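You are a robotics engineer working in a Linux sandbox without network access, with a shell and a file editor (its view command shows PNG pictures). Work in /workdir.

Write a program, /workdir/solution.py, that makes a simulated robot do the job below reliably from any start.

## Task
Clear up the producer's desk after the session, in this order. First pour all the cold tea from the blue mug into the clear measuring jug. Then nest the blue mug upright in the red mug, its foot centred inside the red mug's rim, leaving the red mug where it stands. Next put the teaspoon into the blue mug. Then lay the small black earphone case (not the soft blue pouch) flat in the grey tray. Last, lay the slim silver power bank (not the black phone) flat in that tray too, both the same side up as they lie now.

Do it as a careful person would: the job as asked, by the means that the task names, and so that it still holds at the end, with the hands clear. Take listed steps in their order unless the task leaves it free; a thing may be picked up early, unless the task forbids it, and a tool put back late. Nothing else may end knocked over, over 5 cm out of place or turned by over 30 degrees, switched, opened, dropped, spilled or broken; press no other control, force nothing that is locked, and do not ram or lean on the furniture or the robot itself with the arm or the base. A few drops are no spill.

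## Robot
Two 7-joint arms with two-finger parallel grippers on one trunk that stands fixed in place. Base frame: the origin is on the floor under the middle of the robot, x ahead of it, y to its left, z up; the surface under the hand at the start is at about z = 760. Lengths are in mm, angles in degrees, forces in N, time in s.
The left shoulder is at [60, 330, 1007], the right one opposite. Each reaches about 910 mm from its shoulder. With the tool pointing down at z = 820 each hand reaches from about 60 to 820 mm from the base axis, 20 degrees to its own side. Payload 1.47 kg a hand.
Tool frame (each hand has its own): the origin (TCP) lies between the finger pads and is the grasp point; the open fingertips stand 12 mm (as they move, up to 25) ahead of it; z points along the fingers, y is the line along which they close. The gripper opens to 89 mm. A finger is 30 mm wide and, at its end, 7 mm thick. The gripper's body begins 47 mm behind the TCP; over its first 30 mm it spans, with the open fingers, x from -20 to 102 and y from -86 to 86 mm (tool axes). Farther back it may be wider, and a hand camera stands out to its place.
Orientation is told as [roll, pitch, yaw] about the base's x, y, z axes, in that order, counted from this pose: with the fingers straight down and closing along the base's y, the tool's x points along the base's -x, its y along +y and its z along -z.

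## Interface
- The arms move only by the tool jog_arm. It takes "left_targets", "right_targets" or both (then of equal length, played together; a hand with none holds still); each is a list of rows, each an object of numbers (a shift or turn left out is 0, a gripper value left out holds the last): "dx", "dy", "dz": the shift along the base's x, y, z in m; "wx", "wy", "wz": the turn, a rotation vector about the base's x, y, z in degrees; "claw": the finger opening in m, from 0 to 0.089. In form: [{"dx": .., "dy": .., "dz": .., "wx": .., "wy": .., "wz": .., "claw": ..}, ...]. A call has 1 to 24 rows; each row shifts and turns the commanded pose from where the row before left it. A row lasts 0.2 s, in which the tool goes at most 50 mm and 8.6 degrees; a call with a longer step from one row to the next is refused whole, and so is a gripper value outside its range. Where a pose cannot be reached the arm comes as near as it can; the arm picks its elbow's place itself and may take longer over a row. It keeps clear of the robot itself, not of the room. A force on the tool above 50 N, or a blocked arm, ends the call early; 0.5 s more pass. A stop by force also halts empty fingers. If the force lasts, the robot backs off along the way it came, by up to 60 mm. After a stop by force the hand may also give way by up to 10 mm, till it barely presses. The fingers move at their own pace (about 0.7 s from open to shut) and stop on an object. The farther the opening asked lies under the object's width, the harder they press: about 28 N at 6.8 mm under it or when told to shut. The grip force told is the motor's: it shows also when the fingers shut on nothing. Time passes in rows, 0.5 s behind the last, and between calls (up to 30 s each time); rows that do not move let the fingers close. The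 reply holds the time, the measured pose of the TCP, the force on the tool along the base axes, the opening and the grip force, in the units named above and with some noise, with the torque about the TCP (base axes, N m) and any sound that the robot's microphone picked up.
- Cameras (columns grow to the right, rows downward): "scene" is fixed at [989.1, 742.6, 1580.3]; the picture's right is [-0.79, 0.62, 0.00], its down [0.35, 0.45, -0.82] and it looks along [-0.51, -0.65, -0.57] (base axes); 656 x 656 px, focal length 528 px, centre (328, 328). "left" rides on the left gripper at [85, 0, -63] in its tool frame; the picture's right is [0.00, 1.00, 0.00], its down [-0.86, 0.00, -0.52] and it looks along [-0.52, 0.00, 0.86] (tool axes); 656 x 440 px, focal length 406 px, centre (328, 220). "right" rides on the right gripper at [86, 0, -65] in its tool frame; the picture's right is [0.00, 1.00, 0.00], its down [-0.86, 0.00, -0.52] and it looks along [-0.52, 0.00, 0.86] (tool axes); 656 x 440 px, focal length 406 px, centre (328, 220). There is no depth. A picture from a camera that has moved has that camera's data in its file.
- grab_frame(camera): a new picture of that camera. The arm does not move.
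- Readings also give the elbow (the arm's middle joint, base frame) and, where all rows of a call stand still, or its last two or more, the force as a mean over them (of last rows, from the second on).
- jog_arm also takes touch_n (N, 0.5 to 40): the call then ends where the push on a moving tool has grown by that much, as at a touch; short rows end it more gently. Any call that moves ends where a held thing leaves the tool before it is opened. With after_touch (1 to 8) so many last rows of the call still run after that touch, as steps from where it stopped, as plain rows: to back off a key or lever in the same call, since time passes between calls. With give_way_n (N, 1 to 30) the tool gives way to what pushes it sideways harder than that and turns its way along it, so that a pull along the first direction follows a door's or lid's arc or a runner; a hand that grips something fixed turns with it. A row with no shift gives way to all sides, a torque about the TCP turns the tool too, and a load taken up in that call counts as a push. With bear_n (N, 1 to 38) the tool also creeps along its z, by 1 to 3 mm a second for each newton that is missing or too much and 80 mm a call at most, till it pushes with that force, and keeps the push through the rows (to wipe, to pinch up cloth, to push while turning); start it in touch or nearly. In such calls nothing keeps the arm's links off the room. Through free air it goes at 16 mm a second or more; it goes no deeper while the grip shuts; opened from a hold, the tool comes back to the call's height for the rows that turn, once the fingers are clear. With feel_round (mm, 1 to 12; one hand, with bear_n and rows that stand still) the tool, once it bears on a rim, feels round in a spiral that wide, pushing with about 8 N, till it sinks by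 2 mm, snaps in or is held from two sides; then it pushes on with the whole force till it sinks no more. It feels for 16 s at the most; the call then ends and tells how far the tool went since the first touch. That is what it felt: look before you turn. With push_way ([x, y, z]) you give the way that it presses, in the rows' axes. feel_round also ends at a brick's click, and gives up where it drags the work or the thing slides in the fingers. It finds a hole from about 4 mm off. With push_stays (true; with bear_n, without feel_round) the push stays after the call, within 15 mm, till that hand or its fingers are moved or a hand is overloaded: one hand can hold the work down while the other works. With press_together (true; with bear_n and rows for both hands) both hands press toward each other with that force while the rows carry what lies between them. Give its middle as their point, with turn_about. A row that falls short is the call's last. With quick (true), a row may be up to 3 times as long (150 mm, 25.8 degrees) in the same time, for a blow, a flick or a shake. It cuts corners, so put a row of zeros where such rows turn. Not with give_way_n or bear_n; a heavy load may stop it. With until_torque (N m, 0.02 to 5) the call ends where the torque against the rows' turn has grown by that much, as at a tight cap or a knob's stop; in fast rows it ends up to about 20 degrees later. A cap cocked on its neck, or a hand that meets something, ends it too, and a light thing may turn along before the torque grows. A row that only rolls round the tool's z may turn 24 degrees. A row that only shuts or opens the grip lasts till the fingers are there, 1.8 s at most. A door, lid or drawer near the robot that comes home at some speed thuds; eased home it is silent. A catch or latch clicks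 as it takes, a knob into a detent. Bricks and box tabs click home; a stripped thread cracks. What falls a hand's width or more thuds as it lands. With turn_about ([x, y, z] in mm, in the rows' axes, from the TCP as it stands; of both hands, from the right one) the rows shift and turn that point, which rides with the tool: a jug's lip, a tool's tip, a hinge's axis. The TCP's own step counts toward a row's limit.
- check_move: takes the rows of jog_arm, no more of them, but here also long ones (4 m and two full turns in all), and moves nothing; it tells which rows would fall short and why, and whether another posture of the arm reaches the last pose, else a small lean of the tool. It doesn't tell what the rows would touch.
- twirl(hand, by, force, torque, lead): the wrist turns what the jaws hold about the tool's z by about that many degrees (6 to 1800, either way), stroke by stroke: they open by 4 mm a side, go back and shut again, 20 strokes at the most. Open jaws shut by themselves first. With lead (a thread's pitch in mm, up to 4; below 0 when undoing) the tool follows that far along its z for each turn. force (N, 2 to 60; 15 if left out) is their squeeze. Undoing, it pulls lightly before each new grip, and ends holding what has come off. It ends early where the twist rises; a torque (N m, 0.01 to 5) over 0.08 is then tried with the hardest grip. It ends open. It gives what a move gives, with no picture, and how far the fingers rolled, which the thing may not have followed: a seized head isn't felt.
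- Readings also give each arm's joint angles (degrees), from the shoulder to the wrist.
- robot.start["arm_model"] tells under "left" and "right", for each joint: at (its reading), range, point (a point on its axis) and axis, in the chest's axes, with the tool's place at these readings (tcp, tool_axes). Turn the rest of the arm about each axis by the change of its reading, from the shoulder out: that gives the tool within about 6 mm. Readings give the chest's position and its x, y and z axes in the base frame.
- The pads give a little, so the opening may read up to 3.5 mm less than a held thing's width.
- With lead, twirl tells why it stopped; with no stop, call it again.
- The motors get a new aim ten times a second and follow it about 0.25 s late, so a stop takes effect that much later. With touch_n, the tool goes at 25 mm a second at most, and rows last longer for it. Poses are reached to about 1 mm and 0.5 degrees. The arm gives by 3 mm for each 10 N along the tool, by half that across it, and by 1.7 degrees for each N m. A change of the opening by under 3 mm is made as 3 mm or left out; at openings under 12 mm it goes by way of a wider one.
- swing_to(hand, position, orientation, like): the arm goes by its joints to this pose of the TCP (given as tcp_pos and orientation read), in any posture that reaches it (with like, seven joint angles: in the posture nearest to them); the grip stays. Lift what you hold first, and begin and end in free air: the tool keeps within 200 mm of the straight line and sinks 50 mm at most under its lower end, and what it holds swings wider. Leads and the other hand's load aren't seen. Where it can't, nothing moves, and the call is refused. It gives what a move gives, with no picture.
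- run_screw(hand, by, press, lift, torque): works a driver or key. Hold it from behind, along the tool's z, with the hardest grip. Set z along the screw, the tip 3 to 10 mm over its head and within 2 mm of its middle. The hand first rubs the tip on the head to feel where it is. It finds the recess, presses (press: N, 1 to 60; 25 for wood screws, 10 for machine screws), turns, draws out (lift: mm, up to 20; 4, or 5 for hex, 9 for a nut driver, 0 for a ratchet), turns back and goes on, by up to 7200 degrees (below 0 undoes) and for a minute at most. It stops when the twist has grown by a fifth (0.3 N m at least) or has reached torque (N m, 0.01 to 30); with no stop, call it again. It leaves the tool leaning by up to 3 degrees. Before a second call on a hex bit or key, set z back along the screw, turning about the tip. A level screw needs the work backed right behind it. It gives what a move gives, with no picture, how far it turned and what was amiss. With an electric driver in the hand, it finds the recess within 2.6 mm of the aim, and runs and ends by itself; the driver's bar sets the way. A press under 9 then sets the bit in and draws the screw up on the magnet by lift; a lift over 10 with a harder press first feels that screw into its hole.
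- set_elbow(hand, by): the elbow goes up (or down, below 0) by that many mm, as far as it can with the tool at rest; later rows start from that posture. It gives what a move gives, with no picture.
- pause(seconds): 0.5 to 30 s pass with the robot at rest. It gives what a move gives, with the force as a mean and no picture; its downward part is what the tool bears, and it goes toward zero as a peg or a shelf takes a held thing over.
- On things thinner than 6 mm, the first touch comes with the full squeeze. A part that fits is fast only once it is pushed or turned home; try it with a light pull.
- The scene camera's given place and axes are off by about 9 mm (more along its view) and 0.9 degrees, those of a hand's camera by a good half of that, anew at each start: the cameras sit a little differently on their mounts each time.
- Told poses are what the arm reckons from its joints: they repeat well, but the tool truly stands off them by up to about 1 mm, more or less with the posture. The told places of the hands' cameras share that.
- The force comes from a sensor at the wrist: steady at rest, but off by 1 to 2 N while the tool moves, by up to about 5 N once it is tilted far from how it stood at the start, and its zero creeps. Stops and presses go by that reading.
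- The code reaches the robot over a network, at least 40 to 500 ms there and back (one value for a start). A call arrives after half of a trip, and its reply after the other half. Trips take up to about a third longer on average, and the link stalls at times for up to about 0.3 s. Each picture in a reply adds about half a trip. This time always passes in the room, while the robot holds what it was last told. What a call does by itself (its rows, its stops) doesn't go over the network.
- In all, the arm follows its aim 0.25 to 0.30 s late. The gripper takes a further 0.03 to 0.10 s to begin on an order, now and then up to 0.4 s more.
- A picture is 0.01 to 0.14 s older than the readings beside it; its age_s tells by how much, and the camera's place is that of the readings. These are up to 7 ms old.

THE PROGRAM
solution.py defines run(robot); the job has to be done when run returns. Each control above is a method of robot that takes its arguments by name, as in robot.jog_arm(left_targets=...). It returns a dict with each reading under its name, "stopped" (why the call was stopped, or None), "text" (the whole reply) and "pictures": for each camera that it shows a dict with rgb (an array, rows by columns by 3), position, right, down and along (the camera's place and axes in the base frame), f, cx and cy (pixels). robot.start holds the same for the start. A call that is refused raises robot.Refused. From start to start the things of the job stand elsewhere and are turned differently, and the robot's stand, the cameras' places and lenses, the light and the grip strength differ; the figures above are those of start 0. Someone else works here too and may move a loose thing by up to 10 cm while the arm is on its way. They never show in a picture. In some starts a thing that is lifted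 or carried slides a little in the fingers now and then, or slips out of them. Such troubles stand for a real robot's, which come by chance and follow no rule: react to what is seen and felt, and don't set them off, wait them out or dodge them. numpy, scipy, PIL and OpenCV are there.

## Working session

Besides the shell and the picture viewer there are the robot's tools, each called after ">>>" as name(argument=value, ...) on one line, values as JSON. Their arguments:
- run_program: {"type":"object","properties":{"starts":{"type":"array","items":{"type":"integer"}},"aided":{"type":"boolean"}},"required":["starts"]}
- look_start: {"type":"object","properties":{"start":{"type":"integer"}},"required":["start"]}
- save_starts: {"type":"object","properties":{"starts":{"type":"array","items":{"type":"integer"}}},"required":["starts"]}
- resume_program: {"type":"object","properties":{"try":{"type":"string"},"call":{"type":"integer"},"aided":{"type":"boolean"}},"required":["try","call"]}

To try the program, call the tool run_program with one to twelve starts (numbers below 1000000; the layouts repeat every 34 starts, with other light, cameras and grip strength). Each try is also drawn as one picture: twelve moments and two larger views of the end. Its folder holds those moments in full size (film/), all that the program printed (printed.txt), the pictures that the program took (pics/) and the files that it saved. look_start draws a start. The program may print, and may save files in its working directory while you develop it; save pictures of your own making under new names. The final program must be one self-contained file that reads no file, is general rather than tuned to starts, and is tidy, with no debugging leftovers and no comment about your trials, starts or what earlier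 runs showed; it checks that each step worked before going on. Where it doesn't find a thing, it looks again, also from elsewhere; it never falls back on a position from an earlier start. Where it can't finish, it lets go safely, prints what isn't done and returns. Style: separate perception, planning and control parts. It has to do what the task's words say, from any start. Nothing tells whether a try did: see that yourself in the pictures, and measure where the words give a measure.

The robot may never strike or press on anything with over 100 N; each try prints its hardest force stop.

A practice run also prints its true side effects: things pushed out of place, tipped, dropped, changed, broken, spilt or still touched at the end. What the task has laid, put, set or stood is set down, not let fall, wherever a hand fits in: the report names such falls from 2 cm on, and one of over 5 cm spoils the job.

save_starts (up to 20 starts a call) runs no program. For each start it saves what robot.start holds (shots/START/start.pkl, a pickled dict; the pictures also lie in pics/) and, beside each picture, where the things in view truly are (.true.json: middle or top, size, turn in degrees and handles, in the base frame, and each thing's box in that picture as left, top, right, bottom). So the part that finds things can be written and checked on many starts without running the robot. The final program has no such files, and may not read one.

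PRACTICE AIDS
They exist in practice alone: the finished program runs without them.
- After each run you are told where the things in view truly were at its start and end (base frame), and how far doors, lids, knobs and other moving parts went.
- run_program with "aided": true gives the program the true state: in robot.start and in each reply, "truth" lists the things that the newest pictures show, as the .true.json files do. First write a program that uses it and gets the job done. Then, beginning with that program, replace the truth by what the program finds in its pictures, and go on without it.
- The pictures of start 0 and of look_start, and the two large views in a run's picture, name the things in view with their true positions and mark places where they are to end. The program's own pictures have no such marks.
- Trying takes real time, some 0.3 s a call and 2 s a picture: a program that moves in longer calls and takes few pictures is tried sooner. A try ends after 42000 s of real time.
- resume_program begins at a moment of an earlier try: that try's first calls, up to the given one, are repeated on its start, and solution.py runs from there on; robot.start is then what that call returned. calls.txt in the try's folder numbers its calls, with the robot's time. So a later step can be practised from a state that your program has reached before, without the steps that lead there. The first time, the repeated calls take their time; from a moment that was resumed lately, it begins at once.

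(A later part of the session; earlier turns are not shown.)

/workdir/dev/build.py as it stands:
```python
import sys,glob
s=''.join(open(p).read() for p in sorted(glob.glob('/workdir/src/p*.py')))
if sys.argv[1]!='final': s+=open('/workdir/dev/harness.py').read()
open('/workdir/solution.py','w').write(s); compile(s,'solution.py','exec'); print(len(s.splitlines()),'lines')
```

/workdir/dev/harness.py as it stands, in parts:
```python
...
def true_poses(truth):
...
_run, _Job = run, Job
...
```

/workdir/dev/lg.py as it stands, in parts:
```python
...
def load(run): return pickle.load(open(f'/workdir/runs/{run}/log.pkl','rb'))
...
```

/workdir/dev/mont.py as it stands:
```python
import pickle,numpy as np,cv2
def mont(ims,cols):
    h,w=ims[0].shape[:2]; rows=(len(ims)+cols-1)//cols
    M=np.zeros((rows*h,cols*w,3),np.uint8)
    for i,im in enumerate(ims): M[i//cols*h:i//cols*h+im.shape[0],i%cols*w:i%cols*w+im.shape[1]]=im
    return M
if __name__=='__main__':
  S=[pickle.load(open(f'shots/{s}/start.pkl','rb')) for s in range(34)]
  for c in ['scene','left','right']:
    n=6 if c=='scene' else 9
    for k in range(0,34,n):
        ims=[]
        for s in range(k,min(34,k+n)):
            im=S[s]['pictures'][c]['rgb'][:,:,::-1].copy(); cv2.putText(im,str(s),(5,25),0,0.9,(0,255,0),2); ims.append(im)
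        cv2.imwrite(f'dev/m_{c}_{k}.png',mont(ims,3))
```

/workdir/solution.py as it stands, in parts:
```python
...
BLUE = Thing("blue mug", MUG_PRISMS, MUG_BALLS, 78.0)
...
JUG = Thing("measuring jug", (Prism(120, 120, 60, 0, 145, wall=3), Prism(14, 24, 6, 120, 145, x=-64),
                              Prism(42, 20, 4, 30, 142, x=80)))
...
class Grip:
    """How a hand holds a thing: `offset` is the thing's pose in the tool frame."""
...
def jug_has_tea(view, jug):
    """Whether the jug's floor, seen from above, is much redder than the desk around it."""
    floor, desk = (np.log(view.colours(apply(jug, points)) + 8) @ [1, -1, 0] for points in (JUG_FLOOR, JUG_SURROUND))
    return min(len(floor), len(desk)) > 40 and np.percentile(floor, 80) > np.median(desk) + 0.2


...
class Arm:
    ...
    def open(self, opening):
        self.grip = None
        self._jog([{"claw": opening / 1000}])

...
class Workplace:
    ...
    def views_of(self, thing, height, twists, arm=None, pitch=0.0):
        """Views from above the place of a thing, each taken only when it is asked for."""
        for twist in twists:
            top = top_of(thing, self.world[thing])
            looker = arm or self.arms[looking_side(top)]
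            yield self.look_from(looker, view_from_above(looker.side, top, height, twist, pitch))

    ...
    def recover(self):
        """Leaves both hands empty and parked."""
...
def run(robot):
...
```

```bash
cd /workdir && python - <<'E'
import pickle,json,subprocess,numpy as np
mount,off=pickle.load(open('/tmp/g154.pkl','rb'))
truth=json.load(open('shots/154/pics/000_scene.true.json'))['things']
subprocess.run(['python','dev/build.py','dev'])
open('solution.py','a').write(f'''

def _prepare(s):
    s.world={{t:p for t,(p,_) in true_poses({truth!r}).items()}}; s.homes=dict(s.world)
    s.arms["right"].mount=np.array({mount.tolist()!r})
    s.arms["right"].grip=Grip(BLUE,np.array({off.tolist()!r}))
    s.arms["left"].readings=s.arms["right"].readings
_Job.prepare=_prepare
_Job.stow_spoon=lambda s:None
_Job.stow=lambda s,t:None
def _inspect(s):
    print("tea in jug",[jug_has_tea(view, s.world[JUG]) for view in s.views_of(JUG, 220, (0, 60, -60))]); s.recover()
_Job.inspect=_inspect
''')
E
cat runs/043_start154/printed.txt; sed -n 1,4p runs/043_start154/calls.txt
```

```text
2025 lines
Setback: no way is in reach
Setback: the blue mug did not come to rest as expected
Setback: the blue mug did not come to rest as expected
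Setback: the right hand fell short
Setback: the blue mug left the fingers
The desk is cleared.
1 3.6 s swing_to
2 7.2 s swing_to
3 8.4 s pause
4 8.5 s grab_frame
```

>>> resume_program(try="043_start154", call=101, aided=true)

```text
start 154: the program ran to its end; ended at 351 s after 113 calls; force stops 0; side effects: none; picture: runs/049_start154/film.png
truly, at the start (base frame, mm): mug middle [460.0, -340.0, 807.0], turned -96.0 degrees; measuring jug middle [773.0, -395.0, 832.0], turned -145.0 degrees; mug middle [789.0, 70.0, 807.0], turned -96.0 degrees; teaspoon middle [448.0, -170.0, 767.0], turned -19.0 degrees; earphone case middle [567.0, 462.0, 809.0], turned 112.0 degrees; drive tray top [530.0, 80.0, 763.0], turned -90.0 degrees; slim power bank middle [776.0, -126.0, 766.0], turned 160.0 degrees
truly, at the end (base frame, mm): mug middle [809.0, 89.0, 899.0], turned 4.0 degrees; measuring jug middle [773.0, -395.0, 832.0], turned -145.0 degrees; mug middle [789.0, 70.0, 807.0], turned -96.0 degrees; teaspoon middle [448.0, -170.0, 767.0], turned -19.0 degrees; earphone case middle [567.0, 462.0, 809.0], turned 112.0 degrees; drive tray top [530.0, 80.0, 763.0], turned -90.0 degrees; slim power bank middle [776.0, -126.0, 766.0], turned 160.0 degrees; soft pouch middle [537.0, 576.0, 809.0]; mobile phone middle [525.0, 269.0, 764.0], turned -93.0 degrees
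truly, parts that move: microphone preamp low cut selector turns from 0 (shut) to 120 (open) degrees: -0 at the start, -0 to -0 on the way, -0 at the end; microphone preamp pad switch turns from -7 (shut) to 7 (open) degrees: -7 at the start, -7 to -7 on the way, -7 at the end; microphone preamp gain knob turns from 0 (shut) to 270 (open) degrees: -0 at the start, -0 to -0 on the way, -0 at the end; headphone amplifier guest level knob turns from 0 (shut) to 270 (open) degrees: -0 at the start, -0 to -0 on the way, -0 at the end; headphone amplifier drums level knob turns from 0 (shut) to 270 (open) degrees: -0 at the start, -0 to -0 on the way, -0 at the end; headphone amplifier singer level knob turns from 0 (shut) to 270 (open) degrees: -0 at the start, -0 to -0 on the way, -0 at the end; wide screen power key slides from 0 (shut) to 3 (open) mm: -0 at the start, -0 to -0 on the way, -0 at the end; right light bar power key slides from 0 (shut) to 3 (open) mm: -0 at the start, -0 to -0 on the way, -0 at the end
Setback: the blue mug has slid in the fingers
tea in jug [np.True_, np.True_, np.True_]
The desk is cleared.
  steps [0, 97, 97, 97, 97, 113] tilts [1, 0, 0, 0] short None cpu 7
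```

View /workdir/runs/049_start154/film.png

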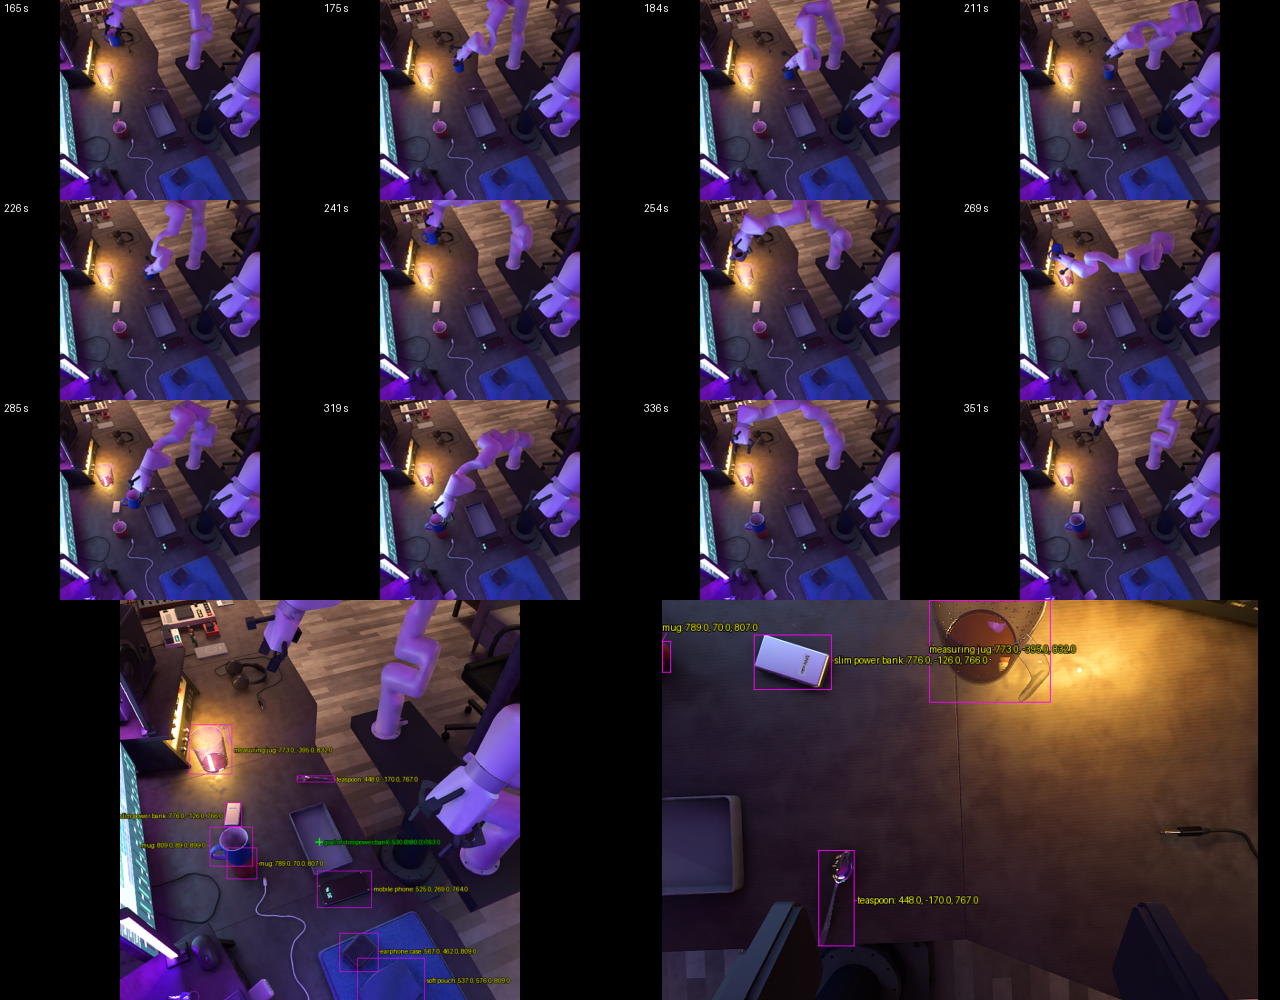

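```bash
cd /workdir && python dev/build.py final && python dev/lint.py && cmp solution.py dev/final_046_candidate.py && echo same
```

```text
1935 lines
used once: ['__post_init__']
long: []
[]
same
```

>>> run_program(starts=[157,158,159,160,161,162,163,164,165,166,167,168], aided=false)

```text
start 157: the program ran to its end; ended at 605 s after 352 calls; force stops 0; side effects: none; picture: runs/050_start157/film.png
truly, at the start (base frame, mm): mug middle [385.0, -412.0, 807.0], turned -136.0 degrees; measuring jug middle [653.0, -546.0, 832.0], turned 70.0 degrees; mug middle [663.0, -354.0, 807.0], turned -52.0 degrees; teaspoon middle [446.0, -301.0, 767.0], turned 168.0 degrees; earphone case middle [312.0, 354.0, 809.0], turned 163.0 degrees; drive tray top [430.0, -70.0, 763.0], turned -90.0 degrees; slim power bank middle [625.0, -93.0, 766.0], turned 131.0 degrees
truly, at the end (base frame, mm): mug middle [634.0, -342.0, 898.0], turned -175.0 degrees; measuring jug middle [653.0, -546.0, 832.0], turned 70.0 degrees; mug middle [663.0, -354.0, 807.0], turned -52.0 degrees; teaspoon middle [658.0, -324.0, 921.0], turned -110.0 degrees; earphone case middle [430.0, -9.0, 779.0], turned -180.0 degrees; drive tray top [430.0, -70.0, 763.0], turned -90.0 degrees; slim power bank middle [430.0, -126.0, 770.0], turned 179.0 degrees; soft pouch middle [437.0, 426.0, 809.0]; padded laptop sleeve middle [415.0, 397.0, 777.0], turned -89.0 degrees; right light bar middle [862.0, -592.0, 1091.0], turned -90.0 degrees; small wireless keyboard middle [776.0, 442.0, 951.0], turned -75.0 degrees
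truly, parts that move: left light bar power key slides from 0 (shut) to 3 (open) mm: -0 at the start, -0 to -0 on the way, -0 at the end; microphone preamp gain knob turns from 0 (shut) to 270 (open) degrees: -0 at the start, -0 to -0 on the way, -0 at the end; microphone preamp low cut selector turns from 0 (shut) to 120 (open) degrees: -0 at the start, -0 to -0 on the way, -0 at the end; headphone amplifier singer level knob turns from 0 (shut) to 270 (open) degrees: -0 at the start, -0 to -0 on the way, -0 at the end; right light bar power key slides from 0 (shut) to 3 (open) mm: -0 at the start, -0 to -0 on the way, -0 at the end; headphone amplifier drums level knob turns from 0 (shut) to 270 (open) degrees: -0 at the start, -0 to -0 on the way, -0 at the end; headphone amplifier guest level knob turns from 0 (shut) to 270 (open) degrees: -0 at the start, -0 to -0 on the way, -0 at the end; microphone preamp pad switch turns from -7 (shut) to 7 (open) degrees: -7 at the start, -7 to -7 on the way, -7 at the end
Setback: the blue mug has slid in the fingers
Setback: the power bank left the fingers
The desk is cleared.

start 158: the program ran to its end; ended at 457 s after 311 calls; force stops 0; side effects: none; picture: runs/050_start158/film.png
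truly, at the start (base frame, mm): mug middle [415.0, -453.0, 807.0], turned 100.0 degrees; measuring jug middle [635.0, -391.0, 832.0], turned 89.0 degrees; mug middle [685.0, -115.0, 807.0], turned -132.0 degrees; teaspoon middle [528.0, -310.0, 767.0], turned 77.0 degrees; earphone case middle [351.0, 393.0, 809.0], turned -27.0 degrees; drive tray top [480.0, -20.0, 763.0], turned -90.0 degrees; slim power bank middle [609.0, -4.0, 766.0], turned 88.0 degrees
truly, at the end (base frame, mm): mug middle [680.0, -108.0, 898.0], turned -159.0 degrees; measuring jug middle [635.0, -391.0, 832.0], turned 89.0 degrees; mug middle [685.0, -115.0, 807.0], turned -132.0 degrees; teaspoon middle [706.0, -92.0, 920.0], turned -170.0 degrees; earphone case middle [480.0, -82.0, 779.0], turned -179.0 degrees; drive tray top [480.0, -20.0, 763.0], turned -90.0 degrees; slim power bank middle [480.0, 27.0, 770.0], turned 180.0 degrees; soft pouch middle [487.0, 476.0, 809.0]; padded laptop sleeve middle [465.0, 447.0, 777.0], turned -89.0 degrees
truly, parts that move: headphone amplifier singer level knob turns from 0 (shut) to 270 (open) degrees: -0 at the start, -0 to -0 on the way, -0 at the end; microphone preamp gain knob turns from 0 (shut) to 270 (open) degrees: -0 at the start, -0 to -0 on the way, -0 at the end; microphone preamp low cut selector turns from 0 (shut) to 120 (open) degrees: -0 at the start, -0 to -0 on the way, -0 at the end; microphone preamp pad switch turns from -7 (shut) to 7 (open) degrees: -7 at the start, -7 to -7 on the way, -7 at the end; headphone amplifier drums level knob turns from 0 (shut) to 270 (open) degrees: -0 at the start, -0 to -0 on the way, -0 at the end; headphone amplifier guest level knob turns from 0 (shut) to 270 (open) degrees: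 -0 at the start, -0 to -0 on the way, -0 at the end; left light bar power key slides from 0 (shut) to 3 (open) mm: -0 at the start, -0 to -0 on the way, -0 at the end
Setback: the teaspoon is not where it was expected
The desk is cleared.

start 159: the program ran to its end; ended at 399 s after 271 calls; force stops 0; side effects: none; picture: runs/050_start159/film.png
truly, at the start (base frame, mm): mug middle [457.0, -327.0, 807.0], turned 86.0 degrees; measuring jug middle [616.0, -307.0, 832.0], turned 21.0 degrees; mug middle [599.0, -140.0, 807.0], turned -146.0 degrees; teaspoon middle [357.0, -346.0, 767.0], turned -73.0 degrees; earphone case middle [506.0, 353.0, 809.0], turned 62.0 degrees; drive tray top [430.0, -20.0, 763.0], turned -90.0 degrees; slim power bank middle [562.0, -4.0, 766.0], turned -140.0 degrees
truly, at the end (base frame, mm): mug middle [596.0, -135.0, 898.0], turned -166.0 degrees; measuring jug middle [616.0, -307.0, 832.0], turned 21.0 degrees; mug middle [599.0, -140.0, 807.0], turned -146.0 degrees; teaspoon middle [626.0, -118.0, 921.0], turned -132.0 degrees; earphone case middle [429.0, -81.0, 779.0], turned 0.0 degrees; drive tray top [430.0, -20.0, 763.0], turned -90.0 degrees; slim power bank middle [430.0, 23.0, 770.0], turned -180.0 degrees; soft pouch middle [437.0, 476.0, 809.0]; right light bar middle [862.0, -542.0, 1091.0], turned -90.0 degrees; padded laptop sleeve middle [415.0, 447.0, 777.0], turned -89.0 degrees
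truly, parts that move: upper screen power key slides from 0 (shut) to 3 (open) mm: -0 at the start, -0 to -0 on the way, -0 at the end; microphone preamp gain knob turns from 0 (shut) to 270 (open) degrees: -0 at the start, -0 to -0 on the way, -0 at the end; microphone preamp low cut selector turns from 0 (shut) to 120 (open) degrees: -0 at the start, -0 to -0 on the way, -0 at the end; headphone amplifier singer level knob turns from 0 (shut) to 270 (open) degrees: -0 at the start, -0 to -0 on the way, -0 at the end; microphone preamp pad switch turns from -7 (shut) to 7 (open) degrees: -7 at the start, -7 to -7 on the way, -7 at the end; headphone amplifier drums level knob turns from 0 (shut) to 270 (open) degrees: -0 at the start, -0 to -0 on the way, -0 at the end; right light bar power key slides from 0 (shut) to 3 (open) mm: -0 at the start, -0 to -0 on the way, -0 at the end; headphone amplifier guest level knob turns from 0 (shut) to 270 (open) degrees: -0 at the start, -0 to -0 on the way, -0 at the end
The desk is cleared.

start 160: the program ran to its end; ended at 423 s after 273 calls; force stops 0; side effects: none; picture: runs/050_start160/film.png
truly, at the start (base frame, mm): mug middle [455.0, -275.0, 807.0], turned -72.0 degrees; measuring jug middle [747.0, -387.0, 832.0], turned -98.0 degrees; mug middle [750.0, -106.0, 807.0], turned 97.0 degrees; teaspoon middle [402.0, -161.0, 767.0], turned 4.0 degrees; earphone case middle [350.0, 445.0, 809.0], turned -149.0 degrees; drive tray top [480.0, 30.0, 763.0], turned -90.0 degrees; slim power bank middle [642.0, -21.0, 766.0], turned 88.0 degrees
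truly, at the end (base frame, mm): mug middle [740.0, -138.0, 899.0], turned -130.0 degrees; measuring jug middle [747.0, -387.0, 832.0], turned -98.0 degrees; mug middle [750.0, -106.0, 807.0], turned 97.0 degrees; teaspoon middle [771.0, -132.0, 922.0], turned 156.0 degrees; earphone case middle [480.0, -31.0, 779.0], turned 179.0 degrees; drive tray top [480.0, 30.0, 763.0], turned -90.0 degrees; slim power bank middle [481.0, 75.0, 770.0], turned 180.0 degrees; soft pouch middle [487.0, 526.0, 809.0]; right light bar middle [912.0, -492.0, 1091.0], turned -90.0 degrees; padded laptop sleeve middle [465.0, 497.0, 777.0], turned -89.0 degrees; mobile phone middle [475.0, 219.0, 764.0], turned -93.0 degrees
truly, parts that move: microphone preamp gain knob turns from 0 (shut) to 270 (open) degrees: -0 at the start, -0 to -0 on the way, -0 at the end; headphone amplifier singer level knob turns from 0 (shut) to 270 (open) degrees: -0 at the start, -0 to -0 on the way, 0 at the end; headphone amplifier drums level knob turns from 0 (shut) to 270 (open) degrees: -0 at the start, -0 to -0 on the way, -0 at the end; microphone preamp low cut selector turns from 0 (shut) to 120 (open) degrees: -0 at the start, -0 to -0 on the way, -0 at the end; microphone preamp pad switch turns from -7 (shut) to 7 (open) degrees: -7 at the start, -7 to -7 on the way, -7 at the end; headphone amplifier guest level knob turns from 0 (shut) to 270 (open) degrees: -0 at the start, -0 to -0 on the way, -0 at the end; left light bar power key slides from 0 (shut) to 3 (open) mm: -0 at the start, -0 to -0 on the way, -0 at the end; keyboard tray slides from 0 (shut) to 170 (open) mm: 0 at the start, 0 to 0 on the way, 0 at the end
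The desk is cleared.

start 161: the program ran to its end; ended at 494 s after 296 calls; force stops 0; side effects: none; picture: runs/050_start161/film.png
truly, at the start (base frame, mm): mug middle [589.0, -342.0, 807.0], turned -116.0 degrees; measuring jug middle [744.0, -265.0, 832.0], turned 77.0 degrees; mug middle [786.0, -76.0, 807.0], turned -2.0 degrees; teaspoon middle [460.0, -70.0, 767.0], turned 96.0 degrees; earphone case middle [471.0, 434.0, 809.0], turned -173.0 degrees; drive tray top [580.0, 30.0, 763.0], turned -90.0 degrees; slim power bank middle [761.0, 28.0, 766.0], turned -118.0 degrees
truly, at the end (base frame, mm): mug middle [751.0, -81.0, 898.0], turned -160.0 degrees; measuring jug middle [744.0, -265.0, 832.0], turned 77.0 degrees; mug middle [786.0, -76.0, 807.0], turned -2.0 degrees; teaspoon middle [786.0, -66.0, 923.0], turned -152.0 degrees; earphone case middle [580.0, 80.0, 779.0], turned 0.0 degrees; drive tray top [580.0, 30.0, 763.0], turned -90.0 degrees; slim power bank middle [580.0, -28.0, 770.0], turned -179.0 degrees; soft pouch middle [587.0, 526.0, 809.0]
truly, parts that move: microphone preamp gain knob turns from 0 (shut) to 270 (open) degrees: -0 at the start, -0 to -0 on the way, -0 at the end; microphone preamp low cut selector turns from 0 (shut) to 120 (open) degrees: -0 at the start, -0 to -0 on the way, -0 at the end; headphone amplifier singer level knob turns from 0 (shut) to 270 (open) degrees: -0 at the start, -0 to -0 on the way, -0 at the end; headphone amplifier drums level knob turns from 0 (shut) to 270 (open) degrees: -0 at the start, -0 to -0 on the way, -0 at the end; headphone amplifier guest level knob turns from 0 (shut) to 270 (open) degrees: -0 at the start, -0 to -0 on the way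, -0 at the end; microphone preamp pad switch turns from -7 (shut) to 7 (open) degrees: -7 at the start, -7 to -7 on the way, -7 at the end
The desk is cleared.

start 162: the program ran to its end; ended at 597 s after 346 calls; force stops 2, the hardest at 50 N; side effects: none; picture: runs/050_start162/film.png
truly, at the start (base frame, mm): mug middle [450.0, -168.0, 807.0], turned -90.0 degrees; measuring jug middle [450.0, -356.0, 832.0], turned -115.0 degrees; mug middle [568.0, -141.0, 807.0], turned 86.0 degrees; teaspoon middle [323.0, -81.0, 767.0], turned -88.0 degrees; earphone case middle [333.0, 511.0, 809.0], turned -108.0 degrees; drive tray top [430.0, 130.0, 763.0], turned -90.0 degrees; slim power bank middle [684.0, 37.0, 766.0], turned 144.0 degrees; drive tray middle [430.0, 130.0, 772.0], turned -90.0 degrees
truly, at the end (base frame, mm): mug middle [559.0, -166.0, 899.0], turned -46.0 degrees; measuring jug middle [450.0, -356.0, 832.0], turned -115.0 degrees; mug middle [554.0, -137.0, 807.0], turned 65.0 degrees; teaspoon middle [563.0, -143.0, 921.0], turned -150.0 degrees; earphone case middle [430.0, 70.0, 779.0], turned -180.0 degrees; drive tray top [430.0, 130.0, 763.0], turned -90.0 degrees; slim power bank middle [430.0, 175.0, 770.0], turned -1.0 degrees; right light bar middle [862.0, -392.0, 1091.0], turned -90.0 degrees; microphone preamp low cut selector middle [786.0, -479.0, 875.0], turned to -0.0 degrees (shut 0.0, open 120.0); mobile phone middle [425.0, 319.0, 764.0], turned -93.0 degrees; microphone preamp pad switch middle [776.0, -533.0, 878.0], turned to -7.0 degrees (shut -7.0, open 7.0); soft pouch middle [437.0, 626.0, 809.0]
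truly, parts that move: microphone preamp pad switch turns from -7 (shut) to 7 (open) degrees: -7 at the start, -7 to -7 on the way, -7 at the end; microphone preamp low cut selector turns from 0 (shut) to 120 (open) degrees: -0 at the start, -0 to -0 on the way, -0 at the end; headphone amplifier singer level knob turns from 0 (shut) to 270 (open) degrees: -0 at the start, -0 to -0 on the way, -0 at the end; headphone amplifier drums level knob turns from 0 (shut) to 270 (open) degrees: -0 at the start, -0 to -0 on the way, -0 at the end; headphone amplifier guest level knob turns from 0 (shut) to 270 (open) degrees: -0 at the start, -0 to -0 on the way, -0 at the end; right light bar power key slides from 0 (shut) to 3 (open) mm: -0 at the start, -0 to -0 on the way, -0 at the end; microphone preamp gain knob turns from 0 (shut) to 270 (open) degrees: -0 at the start, -0 to -0 on the way, -0 at the end
Setback: the right hand fell short
The desk is cleared.

start 163: the program ran to its end; ended at 543 s after 288 calls; force stops 0; side effects: none; picture: runs/050_start163/film.png
truly, at the start (base frame, mm): mug middle [449.0, -374.0, 807.0], turned -79.0 degrees; measuring jug middle [614.0, -402.0, 832.0], turned -102.0 degrees; mug middle [681.0, -167.0, 807.0], turned -51.0 degrees; teaspoon middle [388.0, -173.0, 767.0], turned 126.0 degrees; earphone case middle [382.0, 464.0, 809.0], turned -86.0 degrees; drive tray top [430.0, 80.0, 763.0], turned -90.0 degrees; slim power bank middle [609.0, 67.0, 766.0], turned 127.0 degrees
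truly, at the end (base frame, mm): mug middle [657.0, -166.0, 899.0], turned -135.0 degrees; measuring jug middle [614.0, -402.0, 832.0], turned -101.0 degrees; mug middle [681.0, -167.0, 807.0], turned -51.0 degrees; teaspoon middle [682.0, -140.0, 920.0], turned -134.0 degrees; earphone case middle [431.0, 19.0, 779.0], turned 180.0 degrees; drive tray top [430.0, 80.0, 763.0], turned -90.0 degrees; slim power bank middle [431.0, 136.0, 770.0], turned -180.0 degrees; right light bar middle [862.0, -442.0, 1091.0], turned -90.0 degrees; right light bar power key middle [844.0, -442.0, 960.0], slid to -0.0 (shut 0.0, open 3.0); soft pouch middle [437.0, 576.0, 809.0]; mobile phone middle [425.0, 269.0, 764.0], turned -93.0 degrees; microphone preamp low cut selector middle [786.0, -528.0, 875.0], turned to -0.0 degrees (shut 0.0, open 120.0); padded laptop sleeve middle [415.0, 547.0, 777.0], turned -89.0 degrees
truly, parts that move: right light bar power key slides from 0 (shut) to 3 (open) mm: -0 at the start, -0 to -0 on the way, -0 at the end; microphone preamp low cut selector turns from 0 (shut) to 120 (open) degrees: -0 at the start, -0 to -0 on the way, -0 at the end; microphone preamp pad switch turns from -7 (shut) to 7 (open) degrees: -7 at the start, -7 to -7 on the way, -7 at the end; headphone amplifier singer level knob turns from 0 (shut) to 270 (open) degrees: -0 at the start, -0 to -0 on the way, -0 at the end; headphone amplifier drums level knob turns from 0 (shut) to 270 (open) degrees: -0 at the start, -0 to -0 on the way, -0 at the end; headphone amplifier guest level knob turns from 0 (shut) to 270 (open) degrees: -0 at the start, -0 to -0 on the way, -0 at the end; microphone preamp gain knob turns from 0 (shut) to 270 (open) degrees: -0 at the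 start, -0 to -0 on the way, -0 at the end; wide screen power key slides from 0 (shut) to 3 (open) mm: -0 at the start, -0 to -0 on the way, -0 at the end
Setback: the power bank left the fingers
The desk is cleared.

start 164: the program ran to its end; ended at 533 s after 282 calls; force stops 0; side effects: none; picture: runs/050_start164/film.png
truly, at the start (base frame, mm): mug middle [427.0, -411.0, 807.0], turned -128.0 degrees; measuring jug middle [607.0, -320.0, 832.0], turned -91.0 degrees; mug middle [565.0, -78.0, 807.0], turned -167.0 degrees; teaspoon middle [439.0, -248.0, 767.0], turned -87.0 degrees; earphone case middle [470.0, 522.0, 809.0], turned -78.0 degrees; drive tray top [430.0, 130.0, 763.0], turned -90.0 degrees; slim power bank middle [702.0, 28.0, 766.0], turned -38.0 degrees; drive tray middle [430.0, 130.0, 772.0], turned -90.0 degrees
truly, at the end (base frame, mm): mug middle [566.0, -83.0, 899.0], turned -152.0 degrees; measuring jug middle [607.0, -320.0, 832.0], turned -91.0 degrees; mug middle [565.0, -78.0, 807.0], turned -167.0 degrees; teaspoon middle [601.0, -76.0, 921.0], turned 175.0 degrees; earphone case middle [431.0, 67.0, 779.0], turned 180.0 degrees; drive tray top [430.0, 130.0, 763.0], turned -90.0 degrees; slim power bank middle [431.0, 172.0, 770.0], turned -180.0 degrees; right light bar middle [862.0, -392.0, 1091.0], turned -90.0 degrees; right light bar power key middle [844.0, -392.0, 960.0], slid to -0.0 (shut 0.0, open 3.0); microphone preamp gain knob middle [801.0, -421.0, 875.0], turned to -0.0 degrees (shut 0.0, open 270.0); microphone preamp low cut selector middle [786.0, -479.0, 875.0], turned to -0.0 degrees (shut 0.0, open 120.0); mobile phone middle [425.0, 319.0, 764.0], turned -93.0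 degrees; microphone preamp pad switch middle [776.0, -533.0, 878.0], turned to -7.0 degrees (shut -7.0, open 7.0); soft pouch middle [437.0, 626.0, 809.0]
truly, parts that move: right light bar power key slides from 0 (shut) to 3 (open) mm: -0 at the start, -0 to -0 on the way, -0 at the end; microphone preamp gain knob turns from 0 (shut) to 270 (open) degrees: -0 at the start, -0 to -0 on the way, -0 at the end; microphone preamp low cut selector turns from 0 (shut) to 120 (open) degrees: -0 at the start, -0 to -0 on the way, -0 at the end; microphone preamp pad switch turns from -7 (shut) to 7 (open) degrees: -7 at the start, -7 to -7 on the way, -7 at the end; headphone amplifier singer level knob turns from 0 (shut) to 270 (open) degrees: -0 at the start, -0 to -0 on the way, -0 at the end; headphone amplifier drums level knob turns from 0 (shut) to 270 (open) degrees: -0 at the start, -0 to -0 on the way, -0 at the end; headphone amplifier guest level knob turns from 0 (shut) to 270 (open) degrees: -0 at the start, -0 to -0 on the way, -0 at the end; wide screen power key slides from 0 (shut) to 3 (open) mm: -0 at the start, -0 to -0 on the way, -0 at the end
The desk is cleared.

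start 165: the program ran to its end; ended at 520 s after 292 calls; force stops 0; side effects: none; picture: runs/050_start165/film.png
truly, at the start (base frame, mm): mug middle [447.0, -411.0, 807.0], turned -160.0 degrees; measuring jug middle [639.0, -568.0, 832.0], turned -136.0 degrees; mug middle [580.0, -118.0, 807.0], turned -90.0 degrees; teaspoon middle [333.0, -155.0, 767.0], turned 21.0 degrees; earphone case middle [324.0, 404.0, 809.0], turned -4.0 degrees; drive tray top [430.0, 30.0, 763.0], turned -90.0 degrees; slim power bank middle [691.0, -75.0, 766.0], turned 51.0 degrees
truly, at the end (base frame, mm): mug middle [562.0, -103.0, 899.0], turned -170.0 degrees; measuring jug middle [639.0, -568.0, 832.0], turned -136.0 degrees; mug middle [580.0, -118.0, 807.0], turned -90.0 degrees; teaspoon middle [586.0, -117.0, 921.0], turned 110.0 degrees; earphone case middle [431.0, -30.0, 779.0], turned 1.0 degrees; drive tray top [430.0, 30.0, 763.0], turned -90.0 degrees; slim power bank middle [431.0, 77.0, 770.0], turned 0.0 degrees; right light bar middle [862.0, -492.0, 1091.0], turned -90.0 degrees; soft pouch middle [437.0, 526.0, 809.0]; padded laptop sleeve middle [415.0, 497.0, 777.0], turned -89.0 degrees; microphone preamp gain knob middle [801.0, -521.0, 875.0], turned to -0.0 degrees (shut 0.0, open 270.0); mobile phone middle [425.0, 219.0, 764.0], turned -93.0 degrees
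truly, parts that move: microphone preamp gain knob turns from 0 (shut) to 270 (open) degrees: -0 at the start, -0 to -0 on the way, -0 at the end; microphone preamp low cut selector turns from 0 (shut) to 120 (open) degrees: -0 at the start, -0 to -0 on the way, -0 at the end; microphone preamp pad switch turns from -7 (shut) to 7 (open) degrees: -7 at the start, -7 to -7 on the way, -7 at the end; headphone amplifier singer level knob turns from 0 (shut) to 270 (open) degrees: -0 at the start, -0 to -0 on the way, -0 at the end; headphone amplifier drums level knob turns from 0 (shut) to 270 (open) degrees: -0 at the start, -0 to -0 on the way, -0 at the end; headphone amplifier guest level knob turns from 0 (shut) to 270 (open) degrees: -0 at the start, -0 to -0 on the way, -0 at the end; right light bar power key slides from 0 (shut) to 3 (open) mm: -0 at the start, -0 to -0 on the way, -0 at the end; wide screen power key slides from 0 (shut) to 3 (open) mm: -0 at the start, -0 to -0 on the way, -0 at the end
The desk is cleared.

start 166: the program ran to its end; ended at 431 s after 278 calls; force stops 0; side effects: none; picture: runs/050_start166/film.png
truly, at the start (base frame, mm): mug middle [420.0, -336.0, 807.0], turned -44.0 degrees; measuring jug middle [629.0, -411.0, 832.0], turned 24.0 degrees; mug middle [573.0, -105.0, 807.0], turned -86.0 degrees; teaspoon middle [318.0, -37.0, 767.0], turned 86.0 degrees; earphone case middle [337.0, 446.0, 809.0], turned -7.0 degrees; drive tray top [430.0, 80.0, 763.0], turned -90.0 degrees; slim power bank middle [723.0, 67.0, 766.0], turned 82.0 degrees
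truly, at the end (base frame, mm): mug middle [577.0, -70.0, 899.0], turned 72.0 degrees; measuring jug middle [629.0, -411.0, 832.0], turned 24.0 degrees; mug middle [573.0, -105.0, 807.0], turned -86.0 degrees; teaspoon middle [579.0, -101.0, 919.0], turned 108.0 degrees; earphone case middle [432.0, 17.0, 779.0], turned -179.0 degrees; drive tray top [430.0, 80.0, 763.0], turned -90.0 degrees; slim power bank middle [431.0, 126.0, 770.0], turned 0.0 degrees; right light bar middle [862.0, -442.0, 1091.0], turned -90.0 degrees; soft pouch middle [437.0, 576.0, 809.0]; microphone preamp gain knob middle [801.0, -471.0, 875.0], turned to -0.0 degrees (shut 0.0, open 270.0); mobile phone middle [425.0, 269.0, 764.0], turned -93.0 degrees; microphone preamp low cut selector middle [786.0, -529.0, 875.0], turned to -0.0 degrees (shut 0.0, open 120.0); padded laptop sleeve middle [415.0, 547.0, 777.0], turned -89.0 degrees
truly, parts that move: right light bar power key slides from 0 (shut) to 3 (open) mm: -0 at the start, -0 to -0 on the way, -0 at the end; microphone preamp gain knob turns from 0 (shut) to 270 (open) degrees: -0 at the start, -0 to -0 on the way, -0 at the end; microphone preamp low cut selector turns from 0 (shut) to 120 (open) degrees: -0 at the start, -0 to -0 on the way, -0 at the end; microphone preamp pad switch turns from -7 (shut) to 7 (open) degrees: -7 at the start, -7 to -7 on the way, -7 at the end; headphone amplifier singer level knob turns from 0 (shut) to 270 (open) degrees: -0 at the start, -0 to -0 on the way, -0 at the end; headphone amplifier drums level knob turns from 0 (shut) to 270 (open) degrees: -0 at the start, -0 to -0 on the way, -0 at the end; headphone amplifier guest level knob turns from 0 (shut) to 270 (open) degrees: -0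 at the start, -0 to -0 on the way, -0 at the end; left light bar power key slides from 0 (shut) to 3 (open) mm: -0 at the start, -0 to -0 on the way, -0 at the end
The desk is cleared.

start 167: the program ran to its end; ended at 440 s after 267 calls; force stops 0; side effects: none; picture: runs/050_start167/film.png
truly, at the start (base frame, mm): mug middle [492.0, -313.0, 807.0], turned 104.0 degrees; measuring jug middle [692.0, -286.0, 832.0], turned 160.0 degrees; mug middle [741.0, -118.0, 807.0], turned -4.0 degrees; teaspoon middle [398.0, -290.0, 767.0], turned -90.0 degrees; earphone case middle [346.0, 461.0, 809.0], turned 159.0 degrees; drive tray top [480.0, -20.0, 763.0], turned -90.0 degrees; slim power bank middle [597.0, -90.0, 766.0], turned -19.0 degrees; drive tray middle [480.0, -20.0, 772.0], turned -90.0 degrees; mobile phone middle [475.0, 169.0, 764.0], turned -93.0 degrees
truly, at the end (base frame, mm): mug middle [731.0, -101.0, 899.0], turned 61.0 degrees; measuring jug middle [692.0, -286.0, 832.0], turned 160.0 degrees; mug middle [741.0, -119.0, 807.0], turned -4.0 degrees; teaspoon middle [732.0, -118.0, 917.0], turned 169.0 degrees; earphone case middle [480.0, -84.0, 779.0], turned 0.0 degrees; drive tray top [480.0, -20.0, 763.0], turned -90.0 degrees; slim power bank middle [480.0, 25.0, 770.0], turned 0.0 degrees; soft pouch middle [487.0, 476.0, 809.0]; padded laptop sleeve middle [465.0, 447.0, 777.0], turned -89.0 degrees
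truly, parts that move: microphone preamp gain knob turns from 0 (shut) to 270 (open) degrees: -0 at the start, -0 to -0 on the way, -0 at the end; microphone preamp low cut selector turns from 0 (shut) to 120 (open) degrees: -0 at the start, -0 to -0 on the way, -0 at the end; headphone amplifier singer level knob turns from 0 (shut) to 270 (open) degrees: -0 at the start, -0 to -0 on the way, -0 at the end; microphone preamp pad switch turns from -7 (shut) to 7 (open) degrees: -7 at the start, -7 to -7 on the way, -7 at the end
The desk is cleared.

start 168: the program ran to its end; ended at 448 s after 288 calls; force stops 0; side effects: none; picture: runs/050_start168/film.png
truly, at the start (base frame, mm): mug middle [380.0, -330.0, 807.0], turned -1.0 degrees; measuring jug middle [638.0, -454.0, 832.0], turned 82.0 degrees; mug middle [667.0, -42.0, 807.0], turned -164.0 degrees; teaspoon middle [535.0, -276.0, 767.0], turned -117.0 degrees; earphone case middle [316.0, 512.0, 809.0], turned 14.0 degrees; drive tray top [430.0, 80.0, 763.0], turned -90.0 degrees; slim power bank middle [558.0, 56.0, 766.0], turned -81.0 degrees
truly, at the end (base frame, mm): mug middle [674.0, -52.0, 899.0], turned -125.0 degrees; measuring jug middle [638.0, -454.0, 832.0], turned 82.0 degrees; mug middle [667.0, -42.0, 807.0], turned -164.0 degrees; teaspoon middle [702.0, -33.0, 921.0], turned -166.0 degrees; earphone case middle [431.0, 17.0, 779.0], turned -180.0 degrees; drive tray top [430.0, 80.0, 763.0], turned -90.0 degrees; slim power bank middle [431.0, 123.0, 770.0], turned -180.0 degrees; right light bar middle [862.0, -442.0, 1091.0], turned -90.0 degrees; soft pouch middle [437.0, 576.0, 809.0]; microphone preamp gain knob middle [801.0, -471.0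, 875.0], turned to -0.0 degrees (shut 0.0, open 270.0); mobile phone middle [425.0, 269.0, 764.0], turned -93.0 degrees; microphone preamp low cut selector middle [786.0, -529.0, 875.0], turned to -0.0 degrees (shut 0.0, open 120.0); padded laptop sleeve middle [415.0, 547.0, 777.0], turned -89.0 degrees
truly, parts that move: right light bar power key slides from 0 (shut) to 3 (open) mm: -0 at the start, -0 to -0 on the way, -0 at the end; microphone preamp gain knob turns from 0 (shut) to 270 (open) degrees: -0 at the start, -0 to -0 on the way, -0 at the end; microphone preamp low cut selector turns from 0 (shut) to 120 (open) degrees: -0 at the start, -0 to -0 on the way, -0 at the end; microphone preamp pad switch turns from -7 (shut) to 7 (open) degrees: -7 at the start, -7 to -7 on the way, -7 at the end; headphone amplifier singer level knob turns from 0 (shut) to 270 (open) degrees: -0 at the start, -0 to -0 on the way, -0 at the end; headphone amplifier drums level knob turns from 0 (shut) to 270 (open) degrees: -0 at the start, -0 to -0 on the way, -0 at the end; headphone amplifier guest level knob turns from 0 (shut) to 270 (open) degrees: -0 at the start, -0 to -0 on the way, -0 at the end; microphone preamp phantom power switch turns from -7 (shut) to 7 (open) degrees: -7 at the start, -7 to -7 on the way, -7 at the end
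The desk is cleared.
```

```bash
cd /workdir && cmp solution.py dev/final_046_candidate.py && cp solution.py dev/final_050.py && rm -rf dev/src_050 && cp -r src dev/src_050; cat dev/ends.py; ls runs/050_start162; cat runs/050_start162/printed.txt; grep -v "grab_frame\|pause\|check_move" runs/050_start162/calls.txt | awk '{printf "%s:%s:%s ", $1,$2,substr($4,1,3)}' | fold -w 200 | head -30; ls runs/050_start162/film; ls runs/050_start162/pics | grep png | tr '\n' ' '
```

```text
import numpy as np,glob,cv2,sys
sys.path.insert(0,'dev')
from mont import mont
ims=[]
for d in sorted(glob.glob(f'runs/{sys.argv[1]}_*')):
    if 'Not done' in open(d+'/printed.txt').read(): continue
    F=sorted(glob.glob(d+'/pics/*.png'),key=lambda f:int(f.split('/')[-1].split('_')[0]))
    for f in F[-2:]:
        im=(255*(cv2.imread(f)/255.)**.7).astype(np.uint8); im=cv2.resize(im,None,fx=.45,fy=.45,interpolation=cv2.INTER_AREA); cv2.putText(im,d[-3:],(3,14),0,.5,(0,255,0),1); ims.append(im)
cv2.imwrite('dev/v.png',mont(ims,4))
calls.txt
film
film.png
pics
printed.txt
solution.py
Setback: the right hand fell short
The desk is cleared.
1:3.7:swi 2:7.5:swi 5:11.1:jog 8:16.2:jog 9:17.5:jog 12:22.1:jog 13:23.3:set 16:27.7:jog 17:30.4:jog 20:36.5:jog 21:38.6:jog 24:42.2:jog 27:46.6:jog 28:48.3:jog 31:52.7:jog 32:55.4:jog 33:56.5:set 36:
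68.7:jog 37:72.5:jog 38:74.3:set 41:78.7:jog 42:80.2:jog 45:85.4:jog 46:87.2:set 47:88.7:jog 48:89.9:set 51:96.5:jog 52:98.9:jog 53:101.6:jog 54:103.9:jog 57:108.4:jog 58:109.8:jog 61:114.3:jog 62:116
.3:set 63:117.9:jog 64:119.1:set 67:134.1:jog 68:135.8:jog 72:141.1:jog 73:143.3:jog 74:145.2:set 77:148.5:jog 78:149.6:jog 79:150.8:set 82:153.8:jog 83:154.8:jog 84:159.1:jog 85:160.3:jog 87:163.3:jo
g 91:168.7:jog 92:172.6:jog 93:174.3:set 94:177.8:jog 98:184.0:jog 99:185.5:jog 103:191.5:jog 104:197.0:jog 105:202.5:jog 107:210.2:jog 108:214.1:jog 112:219.5:jog 116:224.6:jog 117:225.8:jog 120:229.
6:jog 121:230.8:jog 123:233.8:jog 125:236.6:jog 126:238.1:jog 127:239.2:jog 129:243.3:jog 131:246.6:jog 132:248.9:jog 136:254.3:jog 137:255.5:set 138:257.0:jog 139:258.1:set 140:260.8:jog 141:263.7:jo
g 142:265.0:jog 143:267.2:jog 144:268.8:jog 145:271.5:jog 146:272.6:jog 147:275.1:jog 148:276.9:jog 149:278.3:set 152:283.4:jog 153:285.3:jog 155:286.6:jog 156:290.5:jog 157:292.1:set 160:295.6:jog 16
1:296.6:jog 164:302.7:jog 165:304.2:jog 167:307.0:jog 171:311.6:jog 172:314.1:jog 173:315.9:set 177:322.0:jog 178:324.4:set 179:326.4:jog 180:327.8:set 181:329.0:jog 182:330.2:set 185:333.8:jog 187:33
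7.6:jog 189:340.0:jog 190:341.2:jog 192:345.9:jog 194:348.5:jog 195:349.5:jog 196:350.6:jog 198:355.1:jog 202:361.0:jog 204:364.4:jog 205:367.4:jog 206:369.9:jog 207:371.1:set 210:377.6:jog 211:379.1:
set 212:383.8:swi 213:386.4:jog 217:391.0:jog 218:393.8:jog 219:395.0:jog 222:398.5:jog 223:399.6:jog 226:402.5:jog 227:405.0:jog 228:407.9:jog 229:409.0:jog 230:410.4:jog 232:413.2:jog 234:417.1:jog 
235:419.6:jog 236:420.6:jog 237:424.5:jog 238:425.6:jog 239:426.6:jog 240:429.5:jog 241:432.8:jog 242:434.4:jog 243:435.6:jog 244:437.7:jog 245:439.0:jog 246:441.7:set 247:443.5:jog 248:445.0:set 251:
449.0:jog 252:450.9:jog 256:455.2:jog 257:457.9:jog 260:461.4:jog 261:462.8:set 264:465.8:jog 265:466.9:jog 266:470.5:jog 267:472.0:jog 269:475.0:jog 271:479.2:jog 272:481.3:jog 276:485.4:jog 277:488.
4:jog 278:491.8:jog 279:493.0:jog 280:495.1:jog 281:496.6:jog 282:499.3:jog 283:500.5:jog 286:505.3:jog 287:508.5:jog 290:514.4:jog 292:515.7:jog 293:519.4:jog 294:520.8:set 295:521.9:jog 298:525.3:jo
g 301:528.2:jog 302:529.2:jog 303:531.9:jog 304:533.3:jog 306:536.0:jog 308:539.6:jog 309:540.9:set 310:543.9:jog 311:545.3:set 312:547.5:jog 313:548.7:set 317:553.0:jog 318:554.1:set 319:555.4:jog 32
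0:556.6:set 321:559.6:jog 322:562.4:jog 323:563.7:jog 324:565.5:jog 325:566.6:jog 326:567.9:set 327:570.3:jog 328:572.0:set 329:573.2:jog 334:580.0:jog 335:582.4:jog 338:585.7:jog 341:589.7:jog 344:59
2.8:jog 345:595.0:jog 346:596.9:jog 00_0s.png
01_25s.png
02_55s.png
03_85s.png
04_108s.png
05_143s.png
06_197s.png
07_247s.png
08_307s.png
09_384s.png
10_501s.png
11_597s.png
000_left.png 000_right.png 000_scene.png 005_left.png 008_left.png 014_left.png 019_left.png 024_left.png 029_right.png 033_right.png 038_right.png 044_right.png 051_left.png 056_left.png 064_left.png 072_right.png 077_right.png 085_right.png 090_right.png 097_right.png 103_right.png 112_right.png 120_right.png 126_right.png 137_right.png 141_right.png 147_right.png 164_right.png 183_right.png 192_left.png 196_left.png 203_left.png 209_left.png 219_left.png 237_left.png 246_left.png 253_right.png 259_right.png 263_right.png 290_right.png 295_left.png 300_left.png 304_left.png 316_left.png 328_left.png 332_right.png 340_left.png 343_left.png 359_left.png 376_left.png 378_left.png 382_right.png 386_right.png 389_right.png 
```

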